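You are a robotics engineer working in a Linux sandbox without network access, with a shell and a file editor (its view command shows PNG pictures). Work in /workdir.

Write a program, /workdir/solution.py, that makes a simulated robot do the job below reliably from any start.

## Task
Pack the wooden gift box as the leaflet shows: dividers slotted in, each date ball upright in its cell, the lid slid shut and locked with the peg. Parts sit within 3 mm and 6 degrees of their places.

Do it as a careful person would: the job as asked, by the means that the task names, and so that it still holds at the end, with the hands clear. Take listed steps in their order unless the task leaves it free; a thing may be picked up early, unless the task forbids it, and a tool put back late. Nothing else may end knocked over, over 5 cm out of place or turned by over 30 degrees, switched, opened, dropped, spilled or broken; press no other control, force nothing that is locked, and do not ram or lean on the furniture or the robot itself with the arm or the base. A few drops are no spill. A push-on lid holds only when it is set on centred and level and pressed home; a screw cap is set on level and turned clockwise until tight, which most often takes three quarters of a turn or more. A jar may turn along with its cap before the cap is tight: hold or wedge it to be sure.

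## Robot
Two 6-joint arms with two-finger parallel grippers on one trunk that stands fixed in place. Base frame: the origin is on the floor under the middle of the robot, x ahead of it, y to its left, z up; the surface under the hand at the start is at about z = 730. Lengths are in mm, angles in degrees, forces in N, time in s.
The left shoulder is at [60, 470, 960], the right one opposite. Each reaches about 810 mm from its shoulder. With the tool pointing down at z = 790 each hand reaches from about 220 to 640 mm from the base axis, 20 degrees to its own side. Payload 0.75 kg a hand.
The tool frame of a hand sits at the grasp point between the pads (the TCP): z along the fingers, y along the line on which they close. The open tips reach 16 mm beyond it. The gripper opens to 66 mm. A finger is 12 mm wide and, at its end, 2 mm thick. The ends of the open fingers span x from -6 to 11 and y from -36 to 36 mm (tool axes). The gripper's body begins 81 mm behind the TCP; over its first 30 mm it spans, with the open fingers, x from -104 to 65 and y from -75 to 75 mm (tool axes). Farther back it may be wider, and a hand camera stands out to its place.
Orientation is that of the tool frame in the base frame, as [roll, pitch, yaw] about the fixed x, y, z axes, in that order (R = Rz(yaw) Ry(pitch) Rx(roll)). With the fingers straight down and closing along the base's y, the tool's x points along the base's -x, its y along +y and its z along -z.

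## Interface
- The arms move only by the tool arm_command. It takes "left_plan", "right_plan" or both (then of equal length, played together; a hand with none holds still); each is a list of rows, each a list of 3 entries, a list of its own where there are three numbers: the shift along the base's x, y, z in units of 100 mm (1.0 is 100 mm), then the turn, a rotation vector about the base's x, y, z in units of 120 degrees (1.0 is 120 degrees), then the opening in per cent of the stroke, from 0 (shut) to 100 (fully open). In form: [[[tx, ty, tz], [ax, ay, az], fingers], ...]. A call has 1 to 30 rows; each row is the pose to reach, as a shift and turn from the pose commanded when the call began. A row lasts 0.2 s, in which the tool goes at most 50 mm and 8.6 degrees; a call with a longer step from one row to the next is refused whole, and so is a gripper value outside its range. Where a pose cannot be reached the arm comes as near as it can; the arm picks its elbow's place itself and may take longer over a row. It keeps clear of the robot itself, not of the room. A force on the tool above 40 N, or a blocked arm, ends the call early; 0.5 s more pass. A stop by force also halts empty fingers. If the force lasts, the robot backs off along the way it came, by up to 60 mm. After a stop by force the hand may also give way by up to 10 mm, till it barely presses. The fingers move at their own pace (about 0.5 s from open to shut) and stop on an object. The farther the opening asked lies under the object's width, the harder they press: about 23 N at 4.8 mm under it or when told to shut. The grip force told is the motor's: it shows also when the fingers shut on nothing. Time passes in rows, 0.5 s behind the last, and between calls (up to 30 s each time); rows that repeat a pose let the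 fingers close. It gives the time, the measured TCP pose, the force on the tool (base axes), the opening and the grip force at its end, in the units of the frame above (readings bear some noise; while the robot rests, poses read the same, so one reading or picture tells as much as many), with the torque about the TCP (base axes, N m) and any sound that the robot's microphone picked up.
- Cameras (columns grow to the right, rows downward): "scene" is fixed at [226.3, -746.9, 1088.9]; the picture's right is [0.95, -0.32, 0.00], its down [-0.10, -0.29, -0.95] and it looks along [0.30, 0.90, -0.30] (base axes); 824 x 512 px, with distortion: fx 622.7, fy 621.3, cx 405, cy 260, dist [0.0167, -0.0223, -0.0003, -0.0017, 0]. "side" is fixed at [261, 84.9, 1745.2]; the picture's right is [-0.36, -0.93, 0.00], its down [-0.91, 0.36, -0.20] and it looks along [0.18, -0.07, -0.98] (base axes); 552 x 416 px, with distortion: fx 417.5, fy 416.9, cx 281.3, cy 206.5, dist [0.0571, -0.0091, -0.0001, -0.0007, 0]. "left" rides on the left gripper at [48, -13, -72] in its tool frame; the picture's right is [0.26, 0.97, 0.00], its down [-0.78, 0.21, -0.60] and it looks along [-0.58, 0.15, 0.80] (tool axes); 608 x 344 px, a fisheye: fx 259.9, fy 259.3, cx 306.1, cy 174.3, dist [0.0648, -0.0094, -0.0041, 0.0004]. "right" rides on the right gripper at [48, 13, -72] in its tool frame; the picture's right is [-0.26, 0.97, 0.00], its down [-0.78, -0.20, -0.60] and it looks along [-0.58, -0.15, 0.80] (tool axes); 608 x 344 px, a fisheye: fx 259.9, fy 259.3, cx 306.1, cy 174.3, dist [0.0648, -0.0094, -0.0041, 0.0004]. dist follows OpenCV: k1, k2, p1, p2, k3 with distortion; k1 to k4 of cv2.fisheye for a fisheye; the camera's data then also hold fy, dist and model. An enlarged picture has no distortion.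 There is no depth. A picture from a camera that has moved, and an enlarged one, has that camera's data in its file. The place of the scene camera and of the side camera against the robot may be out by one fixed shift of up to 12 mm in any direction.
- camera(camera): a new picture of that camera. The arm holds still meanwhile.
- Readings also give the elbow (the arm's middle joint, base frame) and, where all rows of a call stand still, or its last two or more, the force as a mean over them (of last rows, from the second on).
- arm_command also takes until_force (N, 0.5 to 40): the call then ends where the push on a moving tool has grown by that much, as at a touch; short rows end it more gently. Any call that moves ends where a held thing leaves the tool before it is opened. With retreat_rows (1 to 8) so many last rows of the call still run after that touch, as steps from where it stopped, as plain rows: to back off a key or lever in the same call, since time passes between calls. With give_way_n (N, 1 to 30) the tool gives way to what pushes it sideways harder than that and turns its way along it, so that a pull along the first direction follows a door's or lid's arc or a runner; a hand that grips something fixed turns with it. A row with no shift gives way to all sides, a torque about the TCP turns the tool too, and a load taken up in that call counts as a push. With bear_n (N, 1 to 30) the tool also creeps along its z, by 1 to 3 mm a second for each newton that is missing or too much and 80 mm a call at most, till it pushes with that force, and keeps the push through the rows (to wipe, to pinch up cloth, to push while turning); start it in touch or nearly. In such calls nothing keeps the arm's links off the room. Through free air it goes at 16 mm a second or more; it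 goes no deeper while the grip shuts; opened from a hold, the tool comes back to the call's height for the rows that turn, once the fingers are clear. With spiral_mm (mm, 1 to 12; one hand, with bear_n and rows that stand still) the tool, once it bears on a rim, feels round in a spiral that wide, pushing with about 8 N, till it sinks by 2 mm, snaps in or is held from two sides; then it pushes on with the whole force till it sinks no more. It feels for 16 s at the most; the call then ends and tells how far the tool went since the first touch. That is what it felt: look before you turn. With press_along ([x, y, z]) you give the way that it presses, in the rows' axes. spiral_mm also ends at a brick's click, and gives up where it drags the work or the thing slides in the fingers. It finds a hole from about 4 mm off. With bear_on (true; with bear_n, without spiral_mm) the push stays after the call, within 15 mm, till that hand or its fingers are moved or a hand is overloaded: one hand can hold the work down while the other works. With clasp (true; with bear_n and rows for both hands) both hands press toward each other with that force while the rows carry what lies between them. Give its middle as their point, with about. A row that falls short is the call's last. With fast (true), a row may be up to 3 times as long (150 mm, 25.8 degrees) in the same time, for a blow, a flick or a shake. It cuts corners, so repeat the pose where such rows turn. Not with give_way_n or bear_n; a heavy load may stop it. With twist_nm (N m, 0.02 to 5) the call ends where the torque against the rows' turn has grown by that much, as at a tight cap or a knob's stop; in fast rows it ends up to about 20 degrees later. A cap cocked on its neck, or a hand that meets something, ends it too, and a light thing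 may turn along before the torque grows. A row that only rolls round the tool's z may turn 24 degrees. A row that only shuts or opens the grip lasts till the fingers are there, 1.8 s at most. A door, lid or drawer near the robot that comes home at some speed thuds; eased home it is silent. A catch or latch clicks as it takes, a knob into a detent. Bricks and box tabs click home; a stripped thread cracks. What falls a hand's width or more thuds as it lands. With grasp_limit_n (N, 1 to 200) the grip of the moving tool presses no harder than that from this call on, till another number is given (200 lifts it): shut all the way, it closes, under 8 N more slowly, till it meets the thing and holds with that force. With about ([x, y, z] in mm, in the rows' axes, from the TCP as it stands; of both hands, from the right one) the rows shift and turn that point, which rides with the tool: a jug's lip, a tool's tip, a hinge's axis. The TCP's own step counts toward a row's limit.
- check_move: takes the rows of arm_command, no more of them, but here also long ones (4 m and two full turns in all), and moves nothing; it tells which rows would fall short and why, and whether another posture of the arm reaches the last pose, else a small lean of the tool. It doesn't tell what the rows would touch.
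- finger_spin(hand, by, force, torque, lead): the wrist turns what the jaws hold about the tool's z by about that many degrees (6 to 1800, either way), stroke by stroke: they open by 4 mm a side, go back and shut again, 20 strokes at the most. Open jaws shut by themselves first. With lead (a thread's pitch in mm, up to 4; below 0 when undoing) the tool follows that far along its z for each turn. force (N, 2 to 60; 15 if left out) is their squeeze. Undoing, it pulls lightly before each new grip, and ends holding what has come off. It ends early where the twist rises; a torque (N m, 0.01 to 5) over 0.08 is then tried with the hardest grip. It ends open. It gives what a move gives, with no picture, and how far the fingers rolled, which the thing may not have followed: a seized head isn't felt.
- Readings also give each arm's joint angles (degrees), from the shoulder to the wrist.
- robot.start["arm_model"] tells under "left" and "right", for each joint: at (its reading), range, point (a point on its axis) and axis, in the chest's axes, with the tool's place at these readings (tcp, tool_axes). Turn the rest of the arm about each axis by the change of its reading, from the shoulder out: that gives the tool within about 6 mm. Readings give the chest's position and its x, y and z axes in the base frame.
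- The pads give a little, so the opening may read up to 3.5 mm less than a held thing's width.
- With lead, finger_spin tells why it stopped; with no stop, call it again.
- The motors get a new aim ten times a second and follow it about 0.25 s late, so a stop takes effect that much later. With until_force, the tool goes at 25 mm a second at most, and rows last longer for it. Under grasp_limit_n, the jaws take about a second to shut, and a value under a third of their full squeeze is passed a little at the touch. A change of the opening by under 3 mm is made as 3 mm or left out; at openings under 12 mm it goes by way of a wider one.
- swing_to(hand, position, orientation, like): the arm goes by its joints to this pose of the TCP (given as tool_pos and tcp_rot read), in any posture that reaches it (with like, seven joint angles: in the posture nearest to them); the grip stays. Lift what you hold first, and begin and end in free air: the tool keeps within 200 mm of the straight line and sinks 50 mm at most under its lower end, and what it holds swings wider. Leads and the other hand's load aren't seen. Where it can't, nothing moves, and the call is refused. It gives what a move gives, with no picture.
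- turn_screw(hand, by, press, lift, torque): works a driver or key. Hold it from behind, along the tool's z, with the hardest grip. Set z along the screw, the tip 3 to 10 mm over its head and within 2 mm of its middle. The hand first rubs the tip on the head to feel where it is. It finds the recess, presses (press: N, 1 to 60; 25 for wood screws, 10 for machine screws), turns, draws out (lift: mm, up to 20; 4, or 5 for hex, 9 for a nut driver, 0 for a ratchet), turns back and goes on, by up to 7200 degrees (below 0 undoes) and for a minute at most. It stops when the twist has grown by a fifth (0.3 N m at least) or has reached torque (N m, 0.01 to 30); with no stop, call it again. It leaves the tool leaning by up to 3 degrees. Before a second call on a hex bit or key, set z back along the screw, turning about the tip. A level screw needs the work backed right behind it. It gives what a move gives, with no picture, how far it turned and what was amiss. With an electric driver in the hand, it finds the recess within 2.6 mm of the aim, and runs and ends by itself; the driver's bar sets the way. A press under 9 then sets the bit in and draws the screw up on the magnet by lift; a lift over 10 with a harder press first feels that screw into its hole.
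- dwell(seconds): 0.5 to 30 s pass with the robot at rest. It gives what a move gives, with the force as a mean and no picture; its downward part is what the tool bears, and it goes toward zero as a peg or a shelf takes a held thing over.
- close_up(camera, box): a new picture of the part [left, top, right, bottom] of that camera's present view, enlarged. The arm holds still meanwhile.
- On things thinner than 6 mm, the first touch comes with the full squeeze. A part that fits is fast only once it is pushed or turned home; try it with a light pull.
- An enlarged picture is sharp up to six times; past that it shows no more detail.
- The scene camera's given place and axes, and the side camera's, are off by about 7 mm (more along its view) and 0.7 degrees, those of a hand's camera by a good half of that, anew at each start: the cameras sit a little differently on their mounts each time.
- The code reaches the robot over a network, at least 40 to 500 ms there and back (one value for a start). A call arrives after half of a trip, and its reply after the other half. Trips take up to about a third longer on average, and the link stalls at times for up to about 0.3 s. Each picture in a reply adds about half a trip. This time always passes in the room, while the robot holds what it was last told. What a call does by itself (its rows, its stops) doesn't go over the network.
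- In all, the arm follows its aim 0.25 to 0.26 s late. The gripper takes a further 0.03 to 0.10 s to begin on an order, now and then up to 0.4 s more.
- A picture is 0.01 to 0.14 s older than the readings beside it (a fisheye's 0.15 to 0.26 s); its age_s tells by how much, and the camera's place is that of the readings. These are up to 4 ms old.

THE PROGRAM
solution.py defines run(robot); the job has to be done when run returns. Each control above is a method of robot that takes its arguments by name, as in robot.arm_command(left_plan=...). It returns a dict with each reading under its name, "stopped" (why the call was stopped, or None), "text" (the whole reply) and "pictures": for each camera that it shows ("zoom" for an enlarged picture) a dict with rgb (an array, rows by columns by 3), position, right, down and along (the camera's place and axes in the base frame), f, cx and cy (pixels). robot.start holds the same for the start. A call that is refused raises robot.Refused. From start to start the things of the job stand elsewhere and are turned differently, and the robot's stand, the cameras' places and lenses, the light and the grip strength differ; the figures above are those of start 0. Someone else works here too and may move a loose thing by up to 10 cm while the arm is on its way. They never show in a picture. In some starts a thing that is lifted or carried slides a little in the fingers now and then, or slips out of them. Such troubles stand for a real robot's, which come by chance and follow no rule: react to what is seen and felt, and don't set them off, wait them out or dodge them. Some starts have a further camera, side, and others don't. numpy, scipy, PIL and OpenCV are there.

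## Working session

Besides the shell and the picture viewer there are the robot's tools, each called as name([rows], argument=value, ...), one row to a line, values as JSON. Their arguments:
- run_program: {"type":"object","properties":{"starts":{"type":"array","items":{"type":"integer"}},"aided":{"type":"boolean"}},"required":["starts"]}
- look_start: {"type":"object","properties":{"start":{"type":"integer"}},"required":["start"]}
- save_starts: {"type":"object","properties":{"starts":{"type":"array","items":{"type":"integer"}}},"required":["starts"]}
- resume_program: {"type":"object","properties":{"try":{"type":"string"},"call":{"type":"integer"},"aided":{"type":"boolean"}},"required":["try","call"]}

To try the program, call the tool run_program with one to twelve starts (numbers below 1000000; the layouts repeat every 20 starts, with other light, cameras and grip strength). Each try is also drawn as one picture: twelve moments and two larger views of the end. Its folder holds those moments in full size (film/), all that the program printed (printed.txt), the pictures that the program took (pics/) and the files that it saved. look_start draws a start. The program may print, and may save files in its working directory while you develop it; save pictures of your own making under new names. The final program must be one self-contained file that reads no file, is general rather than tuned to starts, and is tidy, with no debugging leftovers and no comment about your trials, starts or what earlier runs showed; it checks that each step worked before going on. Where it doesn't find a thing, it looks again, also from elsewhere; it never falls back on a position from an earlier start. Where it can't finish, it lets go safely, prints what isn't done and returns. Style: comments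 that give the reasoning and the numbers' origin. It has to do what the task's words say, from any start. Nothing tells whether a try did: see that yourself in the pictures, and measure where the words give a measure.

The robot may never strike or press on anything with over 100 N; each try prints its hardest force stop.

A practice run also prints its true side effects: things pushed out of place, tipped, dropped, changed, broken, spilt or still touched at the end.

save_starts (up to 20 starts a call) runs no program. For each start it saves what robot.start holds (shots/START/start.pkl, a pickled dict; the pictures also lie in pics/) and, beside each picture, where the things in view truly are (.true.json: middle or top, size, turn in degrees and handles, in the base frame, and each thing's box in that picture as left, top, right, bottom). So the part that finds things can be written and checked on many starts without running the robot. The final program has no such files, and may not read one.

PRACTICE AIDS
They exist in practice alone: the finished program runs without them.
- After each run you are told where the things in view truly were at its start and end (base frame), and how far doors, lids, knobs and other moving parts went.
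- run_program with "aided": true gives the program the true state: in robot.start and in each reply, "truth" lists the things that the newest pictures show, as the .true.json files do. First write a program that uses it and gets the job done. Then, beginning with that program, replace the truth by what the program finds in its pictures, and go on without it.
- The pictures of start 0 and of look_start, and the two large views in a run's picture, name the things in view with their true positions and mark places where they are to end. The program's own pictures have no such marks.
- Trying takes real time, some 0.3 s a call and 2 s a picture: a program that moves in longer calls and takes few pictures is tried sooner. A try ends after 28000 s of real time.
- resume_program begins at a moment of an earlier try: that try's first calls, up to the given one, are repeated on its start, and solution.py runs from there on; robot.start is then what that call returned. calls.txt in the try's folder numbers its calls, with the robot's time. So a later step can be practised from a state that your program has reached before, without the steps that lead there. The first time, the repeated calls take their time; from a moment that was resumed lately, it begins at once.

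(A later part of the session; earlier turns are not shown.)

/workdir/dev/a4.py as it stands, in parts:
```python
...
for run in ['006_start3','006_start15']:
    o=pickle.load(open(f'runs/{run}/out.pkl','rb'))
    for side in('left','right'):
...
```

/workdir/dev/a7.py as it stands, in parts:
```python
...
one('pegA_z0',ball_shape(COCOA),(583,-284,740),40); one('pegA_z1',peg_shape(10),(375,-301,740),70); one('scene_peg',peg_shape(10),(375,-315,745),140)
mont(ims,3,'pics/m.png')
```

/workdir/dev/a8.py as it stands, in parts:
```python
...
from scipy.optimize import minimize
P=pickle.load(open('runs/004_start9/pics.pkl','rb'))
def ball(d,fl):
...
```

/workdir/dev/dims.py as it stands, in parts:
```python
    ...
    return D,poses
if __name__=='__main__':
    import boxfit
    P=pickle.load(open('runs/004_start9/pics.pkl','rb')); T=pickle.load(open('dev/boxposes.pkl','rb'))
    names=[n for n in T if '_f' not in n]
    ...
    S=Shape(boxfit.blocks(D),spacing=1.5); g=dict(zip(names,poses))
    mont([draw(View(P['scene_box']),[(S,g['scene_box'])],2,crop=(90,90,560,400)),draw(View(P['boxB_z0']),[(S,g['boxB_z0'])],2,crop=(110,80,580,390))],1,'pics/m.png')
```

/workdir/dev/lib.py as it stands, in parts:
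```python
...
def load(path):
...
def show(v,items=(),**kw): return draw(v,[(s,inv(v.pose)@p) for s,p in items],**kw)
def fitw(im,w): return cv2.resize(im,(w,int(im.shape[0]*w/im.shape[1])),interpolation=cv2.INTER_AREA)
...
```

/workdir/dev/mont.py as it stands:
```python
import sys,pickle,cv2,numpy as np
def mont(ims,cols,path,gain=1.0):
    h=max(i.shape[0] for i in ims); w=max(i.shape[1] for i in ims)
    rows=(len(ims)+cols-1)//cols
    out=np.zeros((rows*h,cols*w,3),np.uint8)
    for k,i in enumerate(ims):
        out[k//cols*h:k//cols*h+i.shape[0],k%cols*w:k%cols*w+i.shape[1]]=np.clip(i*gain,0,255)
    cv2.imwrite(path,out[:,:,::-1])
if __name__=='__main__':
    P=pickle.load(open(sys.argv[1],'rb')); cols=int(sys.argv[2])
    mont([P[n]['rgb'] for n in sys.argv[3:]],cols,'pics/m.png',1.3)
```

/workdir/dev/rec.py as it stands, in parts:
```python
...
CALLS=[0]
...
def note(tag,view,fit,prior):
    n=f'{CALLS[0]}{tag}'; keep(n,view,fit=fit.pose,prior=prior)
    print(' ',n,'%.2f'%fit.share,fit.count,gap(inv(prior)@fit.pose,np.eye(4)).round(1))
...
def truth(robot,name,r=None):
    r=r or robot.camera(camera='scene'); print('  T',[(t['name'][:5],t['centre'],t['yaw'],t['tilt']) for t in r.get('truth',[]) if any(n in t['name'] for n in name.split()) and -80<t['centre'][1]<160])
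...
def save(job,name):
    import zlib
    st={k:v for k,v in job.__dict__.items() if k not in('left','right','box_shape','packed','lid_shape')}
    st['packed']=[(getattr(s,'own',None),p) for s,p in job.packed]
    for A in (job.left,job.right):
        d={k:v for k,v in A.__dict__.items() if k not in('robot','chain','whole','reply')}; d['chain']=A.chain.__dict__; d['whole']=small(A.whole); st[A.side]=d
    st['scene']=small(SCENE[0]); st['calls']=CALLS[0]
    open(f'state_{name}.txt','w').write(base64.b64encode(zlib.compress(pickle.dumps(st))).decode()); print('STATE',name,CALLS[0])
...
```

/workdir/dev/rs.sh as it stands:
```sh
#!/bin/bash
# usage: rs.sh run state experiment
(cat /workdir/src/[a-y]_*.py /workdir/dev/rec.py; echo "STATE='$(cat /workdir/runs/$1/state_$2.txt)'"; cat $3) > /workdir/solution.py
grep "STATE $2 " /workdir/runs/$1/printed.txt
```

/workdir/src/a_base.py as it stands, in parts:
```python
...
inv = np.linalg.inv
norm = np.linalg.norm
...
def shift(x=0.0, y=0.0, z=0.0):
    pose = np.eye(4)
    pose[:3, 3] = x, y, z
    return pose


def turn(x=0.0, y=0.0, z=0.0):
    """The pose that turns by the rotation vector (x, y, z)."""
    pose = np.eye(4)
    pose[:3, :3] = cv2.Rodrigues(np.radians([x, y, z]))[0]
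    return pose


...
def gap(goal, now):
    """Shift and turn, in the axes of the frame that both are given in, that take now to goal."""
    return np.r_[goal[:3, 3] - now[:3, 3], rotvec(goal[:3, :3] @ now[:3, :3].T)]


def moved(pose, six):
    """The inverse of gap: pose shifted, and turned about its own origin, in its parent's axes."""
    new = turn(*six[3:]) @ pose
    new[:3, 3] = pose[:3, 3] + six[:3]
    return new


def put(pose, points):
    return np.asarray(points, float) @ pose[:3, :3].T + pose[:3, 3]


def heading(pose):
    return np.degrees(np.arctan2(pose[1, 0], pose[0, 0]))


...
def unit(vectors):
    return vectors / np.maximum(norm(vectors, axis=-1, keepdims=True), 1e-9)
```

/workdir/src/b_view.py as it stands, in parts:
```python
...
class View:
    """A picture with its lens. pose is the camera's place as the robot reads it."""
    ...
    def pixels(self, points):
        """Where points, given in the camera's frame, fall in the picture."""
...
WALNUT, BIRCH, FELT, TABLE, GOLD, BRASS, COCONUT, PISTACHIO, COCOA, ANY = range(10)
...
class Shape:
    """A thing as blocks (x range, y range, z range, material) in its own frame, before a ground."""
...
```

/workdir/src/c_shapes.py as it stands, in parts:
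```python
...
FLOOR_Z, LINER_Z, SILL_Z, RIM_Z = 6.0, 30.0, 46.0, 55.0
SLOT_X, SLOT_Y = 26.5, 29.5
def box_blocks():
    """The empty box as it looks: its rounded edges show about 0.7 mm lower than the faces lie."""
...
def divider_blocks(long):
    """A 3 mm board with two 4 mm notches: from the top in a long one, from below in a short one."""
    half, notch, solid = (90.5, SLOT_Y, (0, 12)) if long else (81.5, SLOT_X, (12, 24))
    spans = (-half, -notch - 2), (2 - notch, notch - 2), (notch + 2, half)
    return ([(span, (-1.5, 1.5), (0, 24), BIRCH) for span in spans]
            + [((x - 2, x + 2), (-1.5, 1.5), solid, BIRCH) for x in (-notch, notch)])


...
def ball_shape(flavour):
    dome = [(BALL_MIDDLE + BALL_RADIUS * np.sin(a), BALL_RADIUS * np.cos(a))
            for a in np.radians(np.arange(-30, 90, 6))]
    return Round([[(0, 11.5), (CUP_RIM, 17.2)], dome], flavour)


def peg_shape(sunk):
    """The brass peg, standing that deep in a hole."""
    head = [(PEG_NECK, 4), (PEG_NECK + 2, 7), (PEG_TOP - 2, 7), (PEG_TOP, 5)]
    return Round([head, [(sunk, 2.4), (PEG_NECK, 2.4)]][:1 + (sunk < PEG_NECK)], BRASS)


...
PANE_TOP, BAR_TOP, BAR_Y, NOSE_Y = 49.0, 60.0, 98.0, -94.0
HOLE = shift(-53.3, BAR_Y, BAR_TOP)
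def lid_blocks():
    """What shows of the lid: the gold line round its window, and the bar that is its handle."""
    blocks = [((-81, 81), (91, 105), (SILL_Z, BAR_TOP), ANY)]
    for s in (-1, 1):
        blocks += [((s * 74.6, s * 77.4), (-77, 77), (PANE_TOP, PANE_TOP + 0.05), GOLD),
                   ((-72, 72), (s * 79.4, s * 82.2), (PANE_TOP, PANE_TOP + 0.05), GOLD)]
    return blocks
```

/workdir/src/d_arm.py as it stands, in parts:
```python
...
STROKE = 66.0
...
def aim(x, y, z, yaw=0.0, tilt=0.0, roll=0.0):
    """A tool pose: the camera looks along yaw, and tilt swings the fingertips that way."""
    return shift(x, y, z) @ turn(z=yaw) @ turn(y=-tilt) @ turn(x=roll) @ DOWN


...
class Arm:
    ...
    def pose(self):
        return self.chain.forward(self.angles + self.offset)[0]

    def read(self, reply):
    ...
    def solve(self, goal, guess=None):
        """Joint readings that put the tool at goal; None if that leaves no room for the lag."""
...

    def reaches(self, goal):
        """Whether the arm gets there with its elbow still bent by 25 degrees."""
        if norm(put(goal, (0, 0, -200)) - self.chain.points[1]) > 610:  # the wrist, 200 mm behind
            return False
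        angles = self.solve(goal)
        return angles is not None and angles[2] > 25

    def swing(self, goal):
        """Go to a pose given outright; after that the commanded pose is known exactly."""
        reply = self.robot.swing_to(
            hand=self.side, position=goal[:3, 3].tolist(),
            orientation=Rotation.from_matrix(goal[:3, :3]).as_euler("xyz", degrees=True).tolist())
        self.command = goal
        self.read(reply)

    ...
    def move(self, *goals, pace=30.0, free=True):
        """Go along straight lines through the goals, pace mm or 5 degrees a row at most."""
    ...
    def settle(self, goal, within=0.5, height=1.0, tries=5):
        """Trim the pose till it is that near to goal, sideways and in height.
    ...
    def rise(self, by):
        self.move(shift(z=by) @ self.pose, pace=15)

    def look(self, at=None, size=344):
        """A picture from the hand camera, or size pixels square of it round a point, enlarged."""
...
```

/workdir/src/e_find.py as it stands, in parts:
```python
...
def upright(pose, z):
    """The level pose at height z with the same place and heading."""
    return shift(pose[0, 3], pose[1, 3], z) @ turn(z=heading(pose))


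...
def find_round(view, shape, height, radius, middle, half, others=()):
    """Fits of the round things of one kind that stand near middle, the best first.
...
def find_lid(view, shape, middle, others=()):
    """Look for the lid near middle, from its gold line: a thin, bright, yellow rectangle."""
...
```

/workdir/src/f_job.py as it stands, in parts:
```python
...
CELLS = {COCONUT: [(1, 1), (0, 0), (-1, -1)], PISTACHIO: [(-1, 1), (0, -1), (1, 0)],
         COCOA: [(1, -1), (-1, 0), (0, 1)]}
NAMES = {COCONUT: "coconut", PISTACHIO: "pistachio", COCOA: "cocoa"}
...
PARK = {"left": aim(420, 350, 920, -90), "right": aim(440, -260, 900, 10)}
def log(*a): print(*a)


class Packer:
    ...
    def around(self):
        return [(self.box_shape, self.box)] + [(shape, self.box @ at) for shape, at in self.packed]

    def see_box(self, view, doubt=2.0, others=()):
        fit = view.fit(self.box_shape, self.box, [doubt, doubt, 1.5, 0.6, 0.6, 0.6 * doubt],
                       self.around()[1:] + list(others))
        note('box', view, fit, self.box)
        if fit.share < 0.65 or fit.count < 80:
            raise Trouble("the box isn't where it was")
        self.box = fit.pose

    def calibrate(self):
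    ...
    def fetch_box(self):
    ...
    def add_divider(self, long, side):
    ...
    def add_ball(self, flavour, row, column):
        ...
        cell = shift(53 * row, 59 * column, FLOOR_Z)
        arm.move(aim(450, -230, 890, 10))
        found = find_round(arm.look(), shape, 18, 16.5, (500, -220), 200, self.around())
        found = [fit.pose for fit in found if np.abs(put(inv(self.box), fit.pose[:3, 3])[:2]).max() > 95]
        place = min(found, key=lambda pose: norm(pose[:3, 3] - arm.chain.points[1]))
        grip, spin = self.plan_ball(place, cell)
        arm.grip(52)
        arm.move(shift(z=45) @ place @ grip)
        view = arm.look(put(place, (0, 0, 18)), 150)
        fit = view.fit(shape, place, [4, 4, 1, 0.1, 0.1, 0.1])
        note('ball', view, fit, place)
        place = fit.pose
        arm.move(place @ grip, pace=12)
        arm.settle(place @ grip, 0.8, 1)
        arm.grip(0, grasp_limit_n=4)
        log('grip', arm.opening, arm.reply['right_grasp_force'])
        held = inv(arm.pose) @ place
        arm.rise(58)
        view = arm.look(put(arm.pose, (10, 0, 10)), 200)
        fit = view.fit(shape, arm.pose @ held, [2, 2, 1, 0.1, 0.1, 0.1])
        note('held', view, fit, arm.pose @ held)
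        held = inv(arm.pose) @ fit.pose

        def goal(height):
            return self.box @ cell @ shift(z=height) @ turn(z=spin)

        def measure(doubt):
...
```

```bash
cd /workdir; grep -E "err|opening|\[\(True|\[\(False|seated" runs/012_start3/printed.txt | sed 's/np.float64//g' | head -42; cat > dev/v.py <<'E'
from lib import *
def sheet(run,names,shapes={},w=400,cols=3,state=None):
    R=load(f'runs/{run}'); ims=[]
    blocks=box_blocks()
    for long,side in ((True,1),(True,-1),(False,-1),(False,1)):
        slot=(shift(side*SLOT_X,0,FLOOR_Z)@turn(z=90) if long else shift(0,side*SLOT_Y,FLOOR_Z)@turn(z=180))
        for xs,ys,zs,m in divider_blocks(long): blocks.append((*put(slot,np.array([xs,ys,zs]).T).round(3).T,m))
    sh=dict(box=Shape(blocks),ball=ball_shape(COCONUT),held=ball_shape(COCONUT),placed=ball_shape(COCONUT),lid=Shape(lid_blocks(),WALNUT),peg=peg_shape(0)); sh.update(shapes)
    for n in names:
        v=R[n]; k=n.lstrip('0123456789'); it=[(sh[k],v.fitted)] if k in sh and hasattr(v,'fitted') else []
        im=fitw(show(v,it,gain=1.2),w) if w<500 else show(v,it,gain=1.2,scale=w/v.width)
        cv2.putText(im,n,(4,14),0,.5,(255,255,255)); ims.append(im)
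    mont(ims,cols,'pics/m.png')
if __name__=='__main__': sheet(sys.argv[1],sys.argv[4:],w=int(sys.argv[2]),cols=int(sys.argv[3]))
E
python dev/v.py 012_start3 608 2 275box 226placed 218held 203ball
```

```text
[(True, (0.97)), (True, (0.92)), (False, (0.98)), (False, (1.0))]
  err [-0.07  1.2  -1.61  0.18 -0.06 -0.09]
  err [-0.49 -0.68 -2.47 -0.15  0.28  0.29]
  err [-0.65 -0.39 -0.18 -0.18  0.04 -0.05]
opening 0.0
  73seated 0.96 239 [-0.1 -0.  -0.1 -0.4  0.1 -0. ]
[(True, (0.97)), (False, (1.0)), (False, (0.98))]
  err [ 0.47  1.34 -1.82  0.53  0.11  0.49]
  err [ 0.43  0.99 -0.97 -0.06 -0.52 -0.29]
  err [ 0.5   0.58 -0.89  0.38 -0.16  0.03]
  err [-0.   -0.49 -0.11  0.04 -0.21  0.03]
  err [ 0.27  0.41 -0.59  0.25 -0.22  0.04]
opening 0.0
  110seated 0.95 182 [-0.2  0.3  0.1 -0.3  0.  -0. ]
[(False, (1.0)), (False, (0.98))]
  err [-0.63  1.02 -0.86 -0.53 -0.    0.35]
  err [-0.14 -0.34 -4.11  0.04 -0.18  0.1 ]
  err [-0.81  0.55 -0.38 -0.13  0.06  0.07]
  err [-0.54 -0.71 -1.57 -0.23 -0.26  0.01]
  err [-0.71 -0.79 -1.3  -0.29 -0.35 -0.03]
  err [-0.68 -0.75 -1.28 -0.46 -0.18  0.05]
opening 0.0
  156seated 0.98 45 [ 0.1  0.2 -0.7 -0.  -0.4 -0. ]
[(False, (1.0))]
  err [-0.35  0.31  2.12 -0.13  0.06 -0.06]
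  err [-0.74 -1.07 -0.72  0.01 -0.12 -0.15]
  err [-0.56 -0.9  -0.5   0.03 -0.11 -0.21]
  err [-0.25 -0.69 -0.27  0.04 -0.09 -0.15]
  err [ 0.27  0.08 -0.07 -0.04  0.28  0.37]
  err [0.05 1.14 1.6  0.11 0.2  0.11]
opening 0.0
  196seated 0.99 74 [-0.  -0.1 -0.9  0.2 -0.2  0. ]
  err [ 0.15  0.5   1.89 -0.07 -0.1  -0.27]
  err [-1.3   0.17  0.79 -0.11  0.31 -0.36]
  err [-1.35  0.5   0.49 -0.16  0.16  0.22]
  err [ 0.78  0.6   2.05  0.25 -0.11 -0.01]
  err [ 0.72  0.34  0.32  0.23 -0.15 -0.03]
```

View /workdir/pics/m.png

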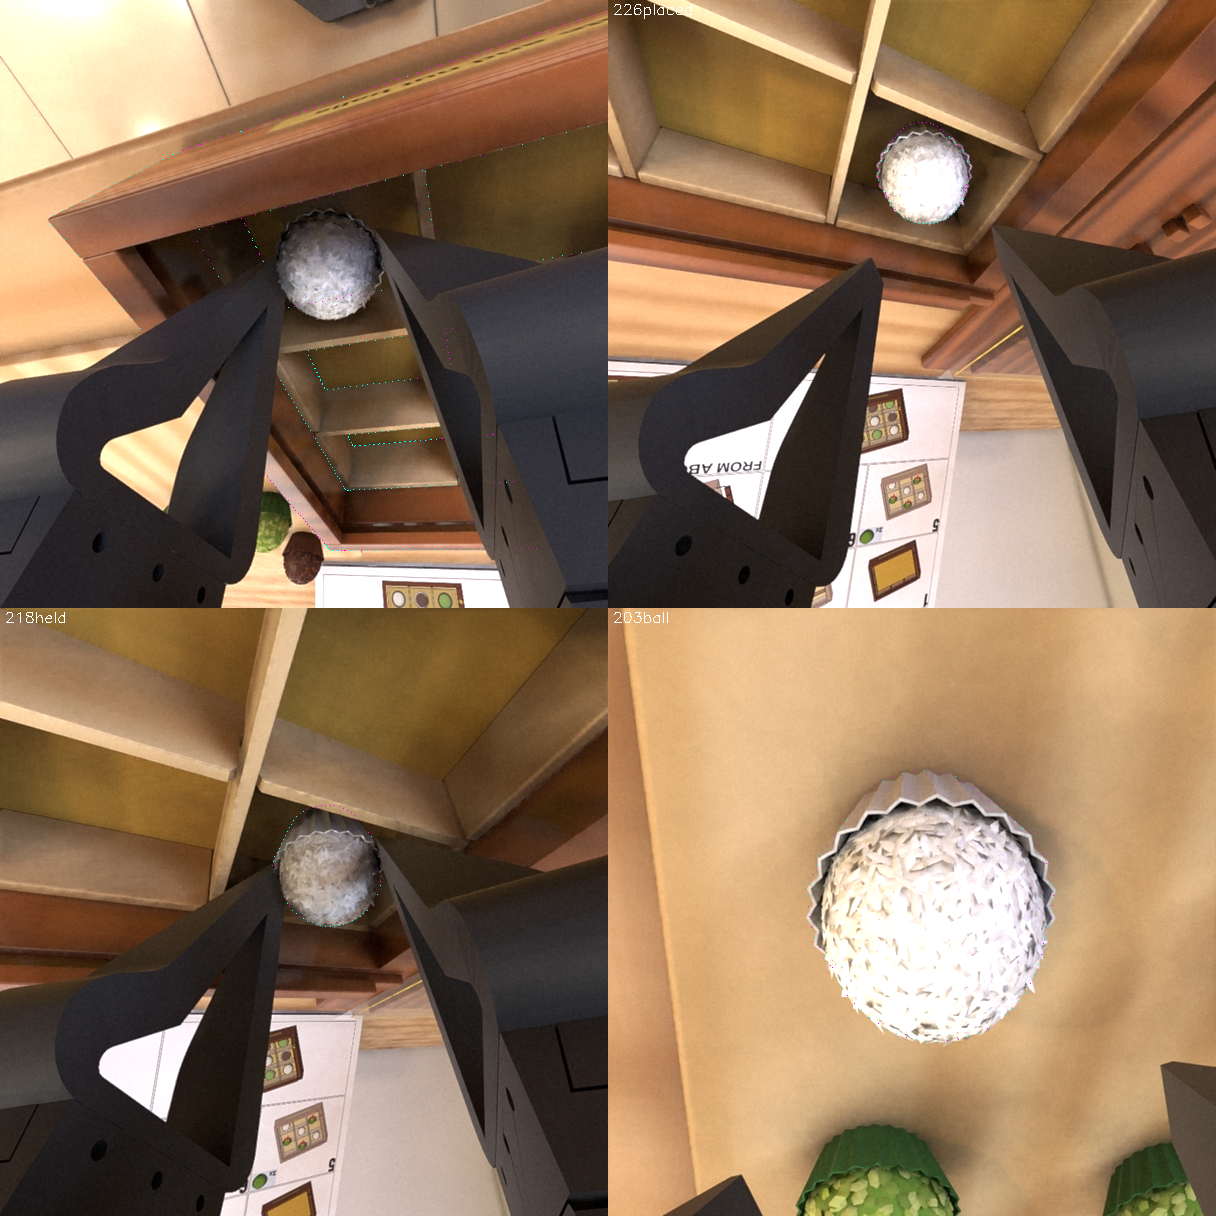

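```bash
cd /workdir; python - <<'E'
import sys; sys.path.insert(0,'dev')
from lib import *
M=load('runs/012_start3')['moves']
for m in M:
    if 85<=m['call']<=104 or 135<=m['call']<=150 or 241<=m['call']<=253:
        p=m['path']; print(m['call'],m['side'][0],len(p),'F' if m['free'] else 'c','want',p[-1]-m['before'],'miss',m['after']-p[-1],'bias',m['bias'][:3],'play',m['play'][:3])
E
```

```text
85 l 11 F want [ 29.21  21.34 -41.69   0.47  19.63  44.61] miss [ 0.18  0.06  0.23  0.1  -0.08 -0.07] bias [-0.03 -1.05 -0.27] play [0.17 0.67 0.2 ]
87 l 4 F want [-0.14  2.72  1.13 -0.22 -4.24  0.21] miss [-0.18  0.07 -0.25  0.09  0.17  0.04] bias [-0.11 -1.08 -0.38] play [0.14 0.66 0.24]
88 l 1 F want [ 0.18  0.08  0.27 -0.08 -0.35 -0.04] miss [-0.11  0.11 -0.19  0.11  0.12 -0.43] bias [-0.03 -1.12 -0.27] play [0.12 0.65 0.28]
89 l 1 F want [ 0.11  0.    0.   -0.11  0.09  0.43] miss [-0.11 -0.05  0.05  0.11  0.13 -0.41] bias [ 0.02 -1.16 -0.18] play [0.13 0.64 0.3 ]
90 l 1 F want [ 0.11  0.    0.   -0.11 -0.17  0.41] miss [-0.1   0.03  0.11  0.1  -0.25  0.07] bias [ 0.07 -1.16 -0.18] play [0.15 0.64 0.3 ]
91 l 1 F want [ 0.09  0.    0.   -0.09  0.04 -0.08] miss [ 0.1  -0.01  0.09 -0.05 -0.06  0.04] bias [ 0.11 -1.16 -0.18] play [0.17 0.64 0.3 ]
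92 l 1 F want [-0.1   0.    0.    0.05 -0.08 -0.04] miss [ 0.08 -0.06  0.11  0.01 -0.06 -0.11] bias [ 0.07 -1.16 -0.18] play [0.15 0.64 0.3 ]
94 l 3 c want [ -0.04  -0.01   0.02   0.34   0.08 -15.05] miss [ 0.01  0.01  0.29  0.12 -0.09  0.09] bias [ 0.03 -1.16 -0.18] play [0.16 0.64 0.3 ]
96 l 1 F want [ 0.13 -0.11 -0.17 -0.57  0.08 -0.11] miss [ 0.15  0.15 -0.09 -0.22  0.22  0.19] bias [ 0.03 -1.16 -0.18] play [0.16 0.64 0.3 ]
98 l 1 F want [-0.21  0.    0.    0.37 -0.21 -0.08] miss [-0.07 -0.04  0.04  0.25  0.16 -0.1 ] bias [-0.04 -1.23 -0.14] play [0.14 0.66 0.29]
100 l 1 F want [ 0.07  0.    0.   -0.24 -0.17  0.14] miss [-0.02 -0.03 -0.11 -0.02  0.1   0.04] bias [-0.01 -1.23 -0.14] play [0.13 0.66 0.29]
102 l 1 F want [ 0.01  0.    0.    0.09  0.1  -0.06] miss [ 0.    0.07  0.03  0.09 -0.07 -0.02] bias [ 0.   -1.23 -0.14] play [0.13 0.66 0.29]
135 l 1 F want [-0.14  0.    0.    0.05  0.13 -0.15] miss [ 0.   -0.    0.03  0.   -0.23 -0.1 ] bias [-0.03 -0.91 -0.81] play [0.15 0.79 0.35]
137 l 4 c want [ -0.05   0.42  -0.83   0.21   0.64 -15.12] miss [-0.04  0.33 -0.71  0.05  0.6   0.23] bias [-0.03 -0.91 -0.81] play [0.15 0.79 0.35]
139 l 1 F want [-0.12 -0.89  1.61  0.3  -1.16 -0.56] miss [-0.01  0.36  0.12 -0.05 -0.24  0.14] bias [-0.03 -0.91 -0.81] play [0.15 0.79 0.35]
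141 l 1 F want [ 0.1  -0.39 -0.05 -0.19  0.37  0.06] miss [-0.01  0.27 -0.29 -0.05  0.17  0.04] bias [-0.02 -1.07 -0.86] play [0.15 0.84 0.34]
143 l 1 F want [-0.01  0.    0.    0.12  0.26 -0.12] miss [-0.06  0.03  0.05  0.05 -0.05 -0.09] bias [-0.02 -1.19 -0.73] play [0.15 0.88 0.29]
145 l 1 F want [ 0.12  0.    0.   -0.09 -0.04  0.14] miss [-0.12  0.02 -0.08  0.09  0.1  -0.13] bias [-0.02 -1.19 -0.73] play [0.15 0.88 0.29]
147 l 1 F want [ 0.15  0.    0.   -0.13 -0.02  0.23] miss [-0.04 -0.09  0.14 -0.17 -0.03  0.06] bias [ 0.03 -1.19 -0.73] play [0.17 0.88 0.29]
149 l 1 F want [ 0.06  0.    0.    0.11 -0.01 -0.02] miss [-0.05  0.01 -0.05 -0.11  0.06  0.04] bias [ 0.05 -1.19 -0.73] play [0.18 0.88 0.29]
242 r 8 F want [ 22.04  29.35 -56.66   0.38  26.65  55.78] miss [ 0.22  0.03  0.41  0.27 -0.1  -0.1 ] bias [ 0.08 -1.11 -0.35] play [0.15 0.75 0.35]
243 r 2 F want [-0.22  1.02  1.73 -0.27 -3.08  0.07] miss [-0.12  0.83 -0.55  0.01  0.43  0.18] bias [-0.02 -1.12 -0.53] play [0.12 0.75 0.42]
245 r 3 F want [ 0.14  1.84  0.11 -0.29 -2.35 -0.24] miss [-0.11  0.11  0.03 -0.24 -0.33 -0.03] bias [ 0.03 -1.39 -0.28] play [0.1  0.66 0.5 ]
246 r 1 F want [0.11 0.   0.   0.24 0.2  0.03] miss [-0.01  0.04 -0.37 -0.05  0.37  0.07] bias [ 0.08 -1.44 -0.3 ] play [0.12 0.64 0.5 ]
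247 r 3 c want [ 0.01  0.68  0.6   0.05 -1.33 -0.08] miss [-0.01 -0.23  0.68 -0.   -0.62  0.05] bias [ 0.09 -1.44 -0.3 ] play [0.12 0.64 0.5 ]
249 r 1 F want [ 0.05  0.26 -0.12 -0.04  0.13  0.04] miss [-0.01 -0.33  0.08 -0.05 -0.08  0.  ] bias [ 0.09 -1.44 -0.3 ] play [0.12 0.64 0.5 ]
252 r 3 F want [-0.   -3.07 -2.51 -0.    5.59  0.02] miss [ 0.    0.32 -0.07 -0.04 -0.24  0.05] bias [ 0.09 -1.29 -0.34] play [0.12 0.69 0.51]
```

```bash
cd /workdir; python dev/v.py 012_start3 608 2 245box 249box 251box 254box
```

```text
(no output)
```

View /workdir/pics/m.png

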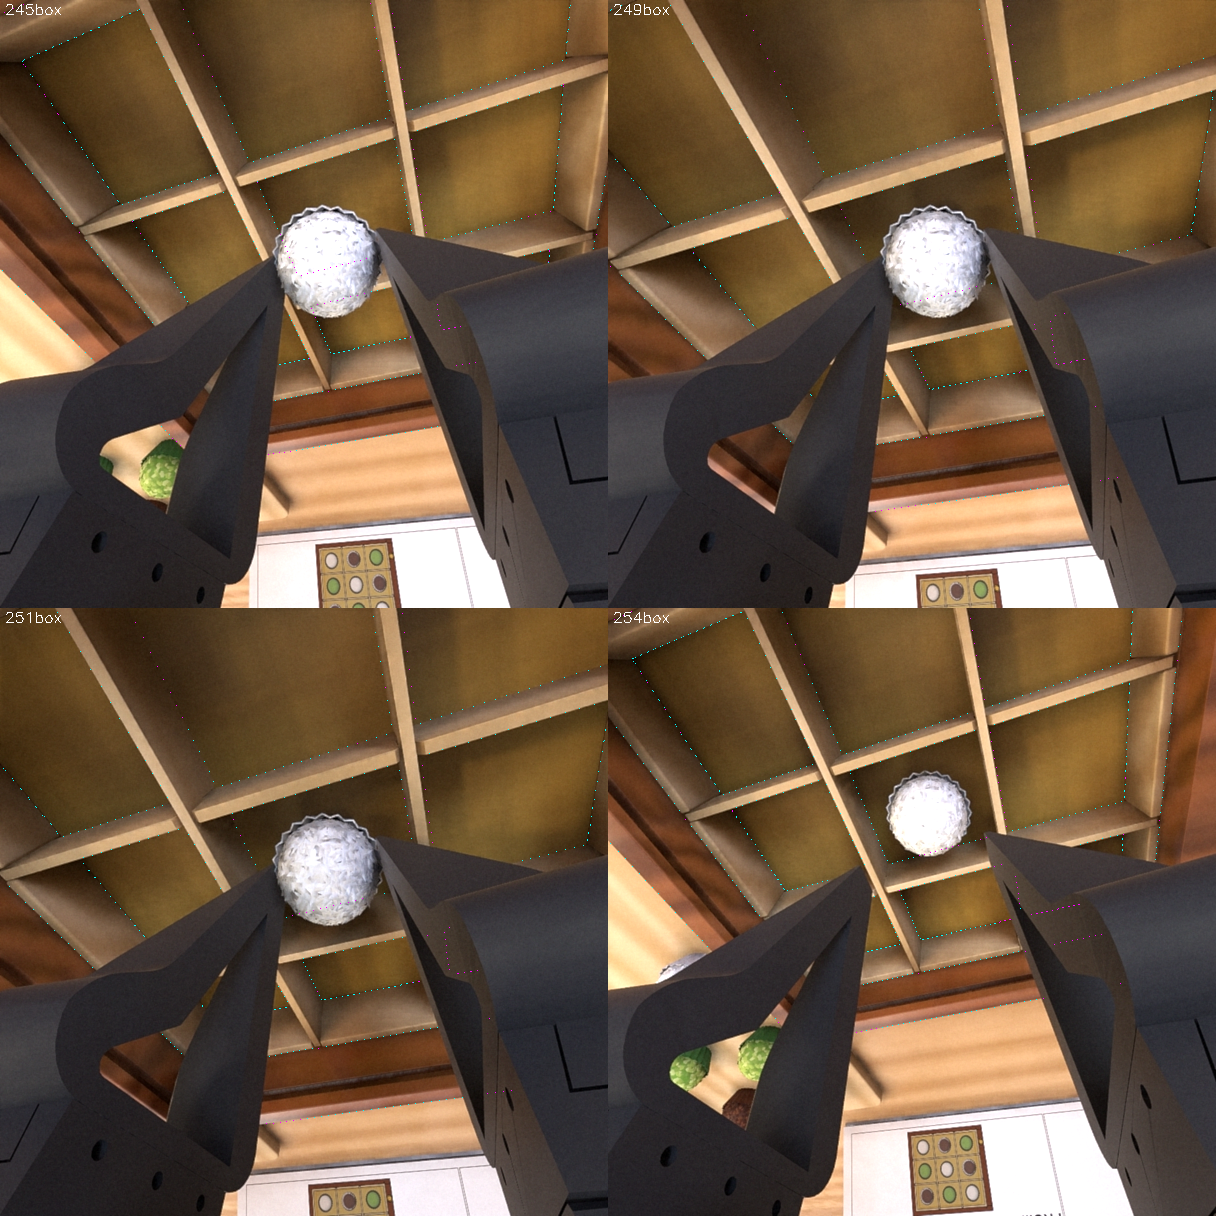

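```bash
cd /workdir; python - <<'E'
import sys; sys.path.insert(0,'dev')
from lib import *
P=pickle.load(open('runs/004_start9/pics.pkl','rb')); T=pickle.load(open('dev/boxposes.pkl','rb'))
ims=[]
for n,p in (('boxF_z1',(-86,95,50)),('boxF_z1',(86,95,50)),('boxB_z0',(-86,95,50)),('boxE_z0',(86,95,50)),('scene_box',(-86,95,50)),('scene_box',(86,95,50))):
    if n not in T: print('no',n); continue
    v=View(P[n]); c=v.pixels(put(T[n],p)); h=int(22*v.focal[0]/norm(put(T[n],p))); 
    im=cv2.getRectSubPix(v.rgb,(2*h,2*h),tuple(c)); ims.append(cv2.resize(im,(400,400),interpolation=cv2.INTER_CUBIC))
mont(ims,3,'pics/m.png',1.5)
E
```

```text
(no output)
```

View /workdir/pics/m.png

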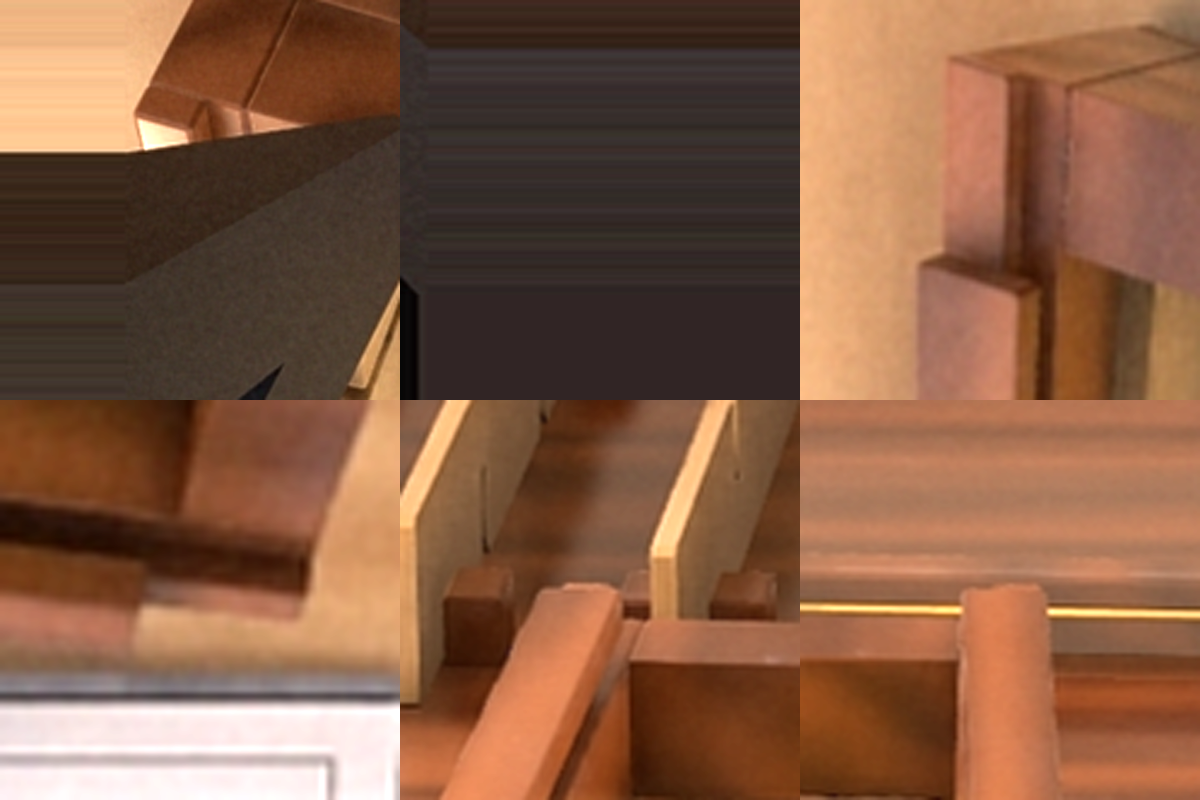

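```bash
cd /workdir; python - <<'E'
p='src/f_job.py'; s=open(p).read()
s=s.replace("if fit.share < 0.65 or fit.count < 80:","if fit.share < 0.5 or fit.count < 60:")
s=s.replace("view = arm.look(put(place, (0, 0, 18)), 150)","view = arm.look(put(place, (0, 0, 18)))").replace("view = arm.look(put(arm.pose, (10, 0, 10)), 200)","view = arm.look(put(arm.pose, (10, 0, 10)))")
s+='''
    # -------- lid and peg

    def close_lid(self):
        arm, helper = self.left, self.right
        shape = Shape(lid_blocks(), WALNUT)
        arm.grip(STROKE)
        arm.move(aim(510, 370, 910, -90))
        view = arm.look()
        fit = find_lid(view, shape, (540, 300))
        note('lid', view, fit, shift(550, 300, 704))
        place = upright(fit.pose, fit.pose[2, 3])
        grip = aim(0, BAR_Y, PANE_TOP + 2.5) @ shift(-4, 0, -16)
        arm.move(shift(z=45) @ place @ grip)
        view = arm.look()
        fit = view.fit(shape, place, [3, 3, 2, 0.6, 0.6, 1])
        note('lid', view, fit, place)
        place = fit.pose
        arm.grip(30)
        arm.move(place @ grip, pace=12)
        arm.settle(place @ grip, 1, 1)
        view = arm.look()
        fit = view.fit(shape, place, [2, 2, 2, 0.6, 0.6, 1])
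        note('lid', view, fit, place)
        place = fit.pose
        arm.grip(0, grasp_limit_n=200)
        log('grip', arm.opening)
        held = inv(arm.pose) @ place
        arm.rise(45)
        view = arm.look()
        fit = view.fit(shape, arm.pose @ held, [2, 2, 2, 2, 1, 1])
        note('lid', view, fit, arm.pose @ held)
        held = inv(arm.pose) @ fit.pose
        mine = self.box
        helper.grip(STROKE)
        helper.move(self.box @ aim(0, -10, 130, 90, 25))

        def goal(out, height, dip=0.0):
            """The lid that far out of the box, its nose that high and dipped by dip degrees."""
            return shift(0, NOSE_Y + out, SILL_Z + height) @ turn(x=dip) @ shift(0, -NOSE_Y, -SILL_Z)

        def measure(doubt):
            """The lid's pose in the box's frame, from the other hand's camera."""
            nonlocal mine
            guess = inv(mine) @ arm.pose @ held
            view = helper.look(put(self.box, (0, 100, 46)), 260)
            self.see_box(view, 2, [(shape, self.box @ guess)])
            fit = view.fit(shape, self.box @ guess, [doubt, doubt, doubt, 0.5 * doubt, 0.3 * doubt, 0.3 * doubt], self.around())
            note('lid', view, fit, self.box @ guess)
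            now = inv(self.box) @ fit.pose
            mine = arm.pose @ held @ inv(now)
            return now

        arm.move(mine @ goal(215, 15) @ inv(held), pace=20)
        measure(4)
        for out, height, dip, tolerance in ((194, 7, 1.5, 0.5), (194, -1, 1.5, 0.6), (170, 0, 1, 9), (130, 0.3, 0, 9), (70, 0.3, 0, 9)):
            want = goal(out, height, dip)
            arm.move(mine @ want @ inv(held), pace=6, free=height > 2)
            for _ in range(6):
                now = measure(1.5)
                nose = put(now, (0, NOSE_Y, SILL_Z)) - put(want, (0, NOSE_Y, SILL_Z))
                log('  nose', out, nose, gap(now, want)[3:], arm.reply['left_contact_force'])
                if abs(nose[0]) < tolerance and abs(nose[1]) < 4 * tolerance and abs(heading(now)) < tolerance:
                    break
                arm.settle(mine @ want @ inv(held), 0.2, 2, 1)
        helper.move(self.box @ aim(0, -125, 110, 90, 10))
        helper.move(self.box @ aim(0, -112, 40, 90, 10), pace=15)
        arm.grip(24)
        arm.move(mine @ goal(-9, 1.5) @ inv(held), pace=6, free=False)
        log('pushed', gap(arm.pose, mine @ goal(0, 1.5) @ inv(held)), arm.reply['left_contact_force'])
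        arm.move(shift(y=3) @ arm.pose, free=False)
        arm.rise(50)
        arm.grip(STROKE)
        arm.move(PARK["left"])
        helper.move(shift(y=-10) @ helper.pose, shift(y=-10, z=90) @ helper.pose)
        helper.move(self.box @ aim(0, -50, 150, 90, 15))
        view = helper.look(put(self.box, (0, 0, 46)), 300)
        self.see_box(view, 5, [(shape, self.box)])
        fit = view.fit(shape, self.box, [1, 4, 1, 0.3, 0.3, 0.3], self.around())
        note('lid', view, fit, self.box)
        self.packed.append((shape, inv(self.box) @ fit.pose))

    def lock(self):
        arm = self.right
        lid = self.packed[-1][0]
        arm.move(aim(370, -300, 890, 10))
        standing, shape = peg_shape(12), peg_shape(0)
        view = arm.look()
        place = find_round(view, standing, 32, 8, (400, -260), 160, self.around())[0].pose
        shoulder = arm.chain.points[1]
        facing, there = (np.degrees(np.arctan2(*(pose[:3, 3] - shoulder)[1::-1])) for pose in (place, self.box @ HOLE))
        for tilt in range(15, 36, 3):
            grip = aim(0, 0, 35, facing, tilt) @ shift(-4, 0, -12)
            if arm.reaches(self.box @ HOLE @ turn(z=there - facing) @ grip):
                break
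        log('tilt', tilt)
        arm.grip(34)
        arm.move(shift(z=35) @ place @ grip)
        view = arm.look(put(place, (0, 0, 25)), 160)
        fit = view.fit(standing, place, [3, 3, 1, 0.5, 0.5, 0.1])
        note('peg', view, fit, place)
        place = fit.pose
        arm.move(place @ grip, pace=10)
        arm.settle(place @ grip, 0.8, 1)
        view = arm.look(put(place, (0, 0, 25)), 160)
        fit = view.fit(standing, place, [2, 2, 1.5, 0.5, 0.5, 0.1])
        note('peg', view, fit, place)
        place = fit.pose
        arm.grip(0, grasp_limit_n=200)
        log('grip', arm.opening)
        held = inv(arm.pose) @ place
        arm.rise(70)
        view = arm.look(put(arm.pose @ held, (0, 0, 20)), 160)
        fit = view.fit(shape, arm.pose @ held, [1.5, 1.5, 1.5, 2, 2, 0.1])
        note('peg', view, fit, arm.pose @ held)
        held = inv(arm.pose) @ fit.pose

        def goal(height):
            return self.box @ HOLE @ shift(z=height) @ turn(z=there - facing)

        def measure(doubt):
            view = arm.look(put(goal(0), (10, -15, 0)))
            self.see_box(view, doubt, [(shape, arm.pose @ held)])
            fit = view.fit(lid, self.box, [1, 1, 1, 0.3, 0.3, 0.3], self.around()[:-1] + [(shape, arm.pose @ held)])
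            note('lid', view, fit, self.box)
            fit = view.fit(shape, arm.pose @ held, [0.7, 0.7, 0.5, 1, 1, 0.1], self.around())
            note('peg', view, fit, arm.pose @ held)
            return fit.pose

        arm.move(goal(22) @ inv(held))
        measure(4)
        arm.move(goal(3) @ inv(held), pace=8)
        for _ in range(6):
            now = measure(1.5)
            error = gap(now, goal(3))
            log('  err', error)
            if norm(error[:2]) < 0.6 and abs(error[2]) < 2:
                break
            arm.settle(moved(arm.pose, np.r_[-error[:3], 0, 0, 0]), 0.2, 2, 1)
        arm.move(shift(z=-8) @ arm.pose, pace=3, free=False)
        log('  err', gap(measure(1.5), goal(0)), arm.reply['right_contact_force'])
        arm.move(shift(z=-15) @ arm.pose, pace=4, free=False)
        log('  err', gap(measure(1.5), goal(0)), arm.reply['right_contact_force'])
        arm.grip(24)
        arm.rise(40)
'''
open(p,'w').write(s)
E
cat > dev/e7.py <<'E'
def exp(robot,job):
    if CALLS[0]==0:
        job.calibrate(); job.fetch_box(); save(job,"box")
    if len(job.blocks)<30:
        for k,(long,side) in enumerate(((True,1),(True,-1),(False,-1),(False,1))):
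            job.add_divider(long,side); truth(robot,'box divider'); save(job,f'd{k}')
    if len(job.packed)==0: job.left.move(PARK['left'])
    for fl in (COCONUT,PISTACHIO,COCOA)[len(job.packed)//3:]:
        for c in CELLS[fl]:
            job.add_ball(fl,*c); print('  in box',job.packed[-1][1][:2,3]-(53*c[0],59*c[1]))
        save(job,NAMES[fl])
    if len(job.packed)==9:
        job.close_lid(); truth(robot,'box lid'); save(job,'lid')
    job.lock(); truth(robot,'box lid peg')
E
dev/rs.sh 012_start3 d3 dev/e7.py
```

```text
STATE d3 197
```

resume_program(try="012_start3", call=197, aided=true)

```text
start 3: the program ran to its end; ended at 329 s after 40 calls; force stops 0; side effects: gift coconut1 is still touched; picture: runs/013_start3/film.png
truly, at the start (base frame, mm): wooden gift box middle [479.0, 50.0, 757.0], turned -89.0 degrees; long divider middle [419.0, 290.0, 752.0], turned -90.0 degrees; short divider middle [355.0, 290.0, 752.0], turned -90.0 degrees; long divider middle [451.0, 290.0, 752.0], turned -90.0 degrees; short divider middle [387.0, 290.0, 752.0], turned -90.0 degrees; coconut date ball middle [448.0, -135.0, 756.0], turned -90.0 degrees; coconut date ball middle [448.0, -205.0, 756.0], turned -90.0 degrees; coconut date ball middle [448.0, -275.0, 756.0], turned -90.0 degrees; pistachio date ball middle [523.0, -135.0, 756.0], turned -90.0 degrees; pistachio date ball middle [523.0, -205.0, 756.0], turned -90.0 degrees; pistachio date ball middle [523.0, -275.0, 756.0], turned -90.0 degrees; cocoa date ball middle [598.0, -135.0, 756.0], turned -90.0 degrees; cocoa date ball middle [598.0, -205.0, 756.0], turned -90.0 degrees; cocoa date ball middle [598.0, -275.0, 756.0], turned -90.0 degrees; sliding window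 lid middle [570.0, 290.0, 757.0], turned -90.0 degrees; brass peg middle [383.0, -291.0, 760.0], turned -90.0 degrees
truly, at the end (base frame, mm): wooden gift box middle [387.0, 30.0, 757.0], turned -89.0 degrees; long divider middle [361.0, 27.0, 748.0], turned -89.0 degrees; short divider middle [387.0, 57.0, 748.0], turned 1.0 degrees; long divider middle [414.0, 28.0, 748.0], turned -89.0 degrees; short divider middle [388.0, -2.0, 748.0], turned 1.0 degrees; coconut date ball middle [448.0, -135.0, 756.0], turned -90.0 degrees; coconut date ball middle [388.0, 27.0, 762.0], turned -124.0 degrees; coconut date ball middle [441.0, 88.0, 752.0], turned -76.0 degrees; pistachio date ball middle [523.0, -135.0, 756.0], turned -90.0 degrees; pistachio date ball middle [523.0, -205.0, 756.0], turned -90.0 degrees; pistachio date ball middle [523.0, -275.0, 756.0], turned -90.0 degrees; cocoa date ball middle [598.0, -135.0, 756.0], turned -90.0 degrees; cocoa date ball middle [598.0, -205.0, 756.0], turned -90.0 degrees; cocoa date ball middle [598.0, -275.0, 756.0], turned -90.0 degrees; sliding window lid middle [570.0, 290.0, 757.0], turned -90.0 degrees; brass peg middle [383.0, -291.0, 760.0], turned -90.0 degrees
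plan (40, 25, 0) 0.2
  203ball 0.89 71 [-2.5  0.5  2.3 -0.  -0.  -0. ]
grip 32.4 3.5
  207held 0.93 42 [ 1.7 -1.1 -1.5 -0.  -0.  -0. ]
  210box 0.93 209 [-0.1 -0.5 -2.3  0.6 -0.2 -0. ]
  210held 0.98 45 [ 0.   0.  -0.1 -0.   0.  -0. ]
  213box 0.92 159 [ 0.3  0.2  0.7  0.3 -0.1  0. ]
  213held 0.82 23 [-0.3  0.1  0.1 -0.   0.  -0. ]
  err [-1.37 -0.38 -0.61 -0.36  0.29  0.05]
  215box 0.91 157 [-0.2 -0.4 -0.8 -0.1  0.1  0.1]
  215held 0.82 23 [-0.4  0.1  0.1 -0.  -0.  -0. ]
  err [ 0.22  0.22  0.75 -0.02  0.06 -0.  ]
  218box 0.89 236 [ 0.   0.1 -0.1 -0.3  0.1 -0.1]
  218placed 0.41 31 [ 1.   0.6  0.2  0.  -0.   0. ]
  in box [0.79 0.82]
plan (0, 0, 0) 4.2
  224ball 0.65 55 [-2.2 -1.   2.7  0.  -0.   0. ]
grip 32.4 4.2
  229held 0.83 35 [ 0.4 -1.  -0.9  0.   0.   0. ]
  232box 0.93 369 [ 0.5 -0.1 -0.  -0.2 -0.1  0.1]
  232held 0.82 36 [-0.   0.1  0.   0.  -0.  -0. ]
Traceback (most recent call last):
  File "solution.py", line 1294, in exp
    job.add_ball(fl,*c); print('  in box',job.packed[-1][1][:2,3]-(53*c[0],59*c[1]))
    ~~~~~~~~~~~~^^^^^^^
  File "solution.py", line 1068, in add_ball
    arm.move(goal(2) @ inv(held), pace=5, free=False)
    ~~~~~~~~^^^^^^^^^^^^^^^^^^^^^^^^^^^^^^^^^^^^^^^^^
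  File "solution.py", line 626, in move
    raise Trouble(f"the {self.side} arm doesn't reach {goal[:3, 3].round()}")
<run_path>.Trouble: the right arm doesn't reach [385.  29. 765.]
```

```bash
cd /workdir; python - <<'E'
p='src/d_arm.py'; s=open(p).read()
old=s[s.index("    def reaches("):s.index("    def swing(")]
s=s.replace(old,'''    def reaches(self, goal):
        """Whether the arm gets there with 12 mm to spare."""
        away = goal[:3, 3] - self.chain.points[1]
        goal = shift(*(12 * unit(away))) @ goal
        # The wrist, 200 mm behind the tool, never gets 610 mm from the shoulder: a quick first test.
        near = norm(put(goal, (0, 0, -200)) - self.chain.points[1]) < 610
        return near and self.solve(goal) is not None

''')
open(p,'w').write(s)
E
dev/rs.sh 012_start3 d3 dev/e7.py
```

```text
STATE d3 197
```

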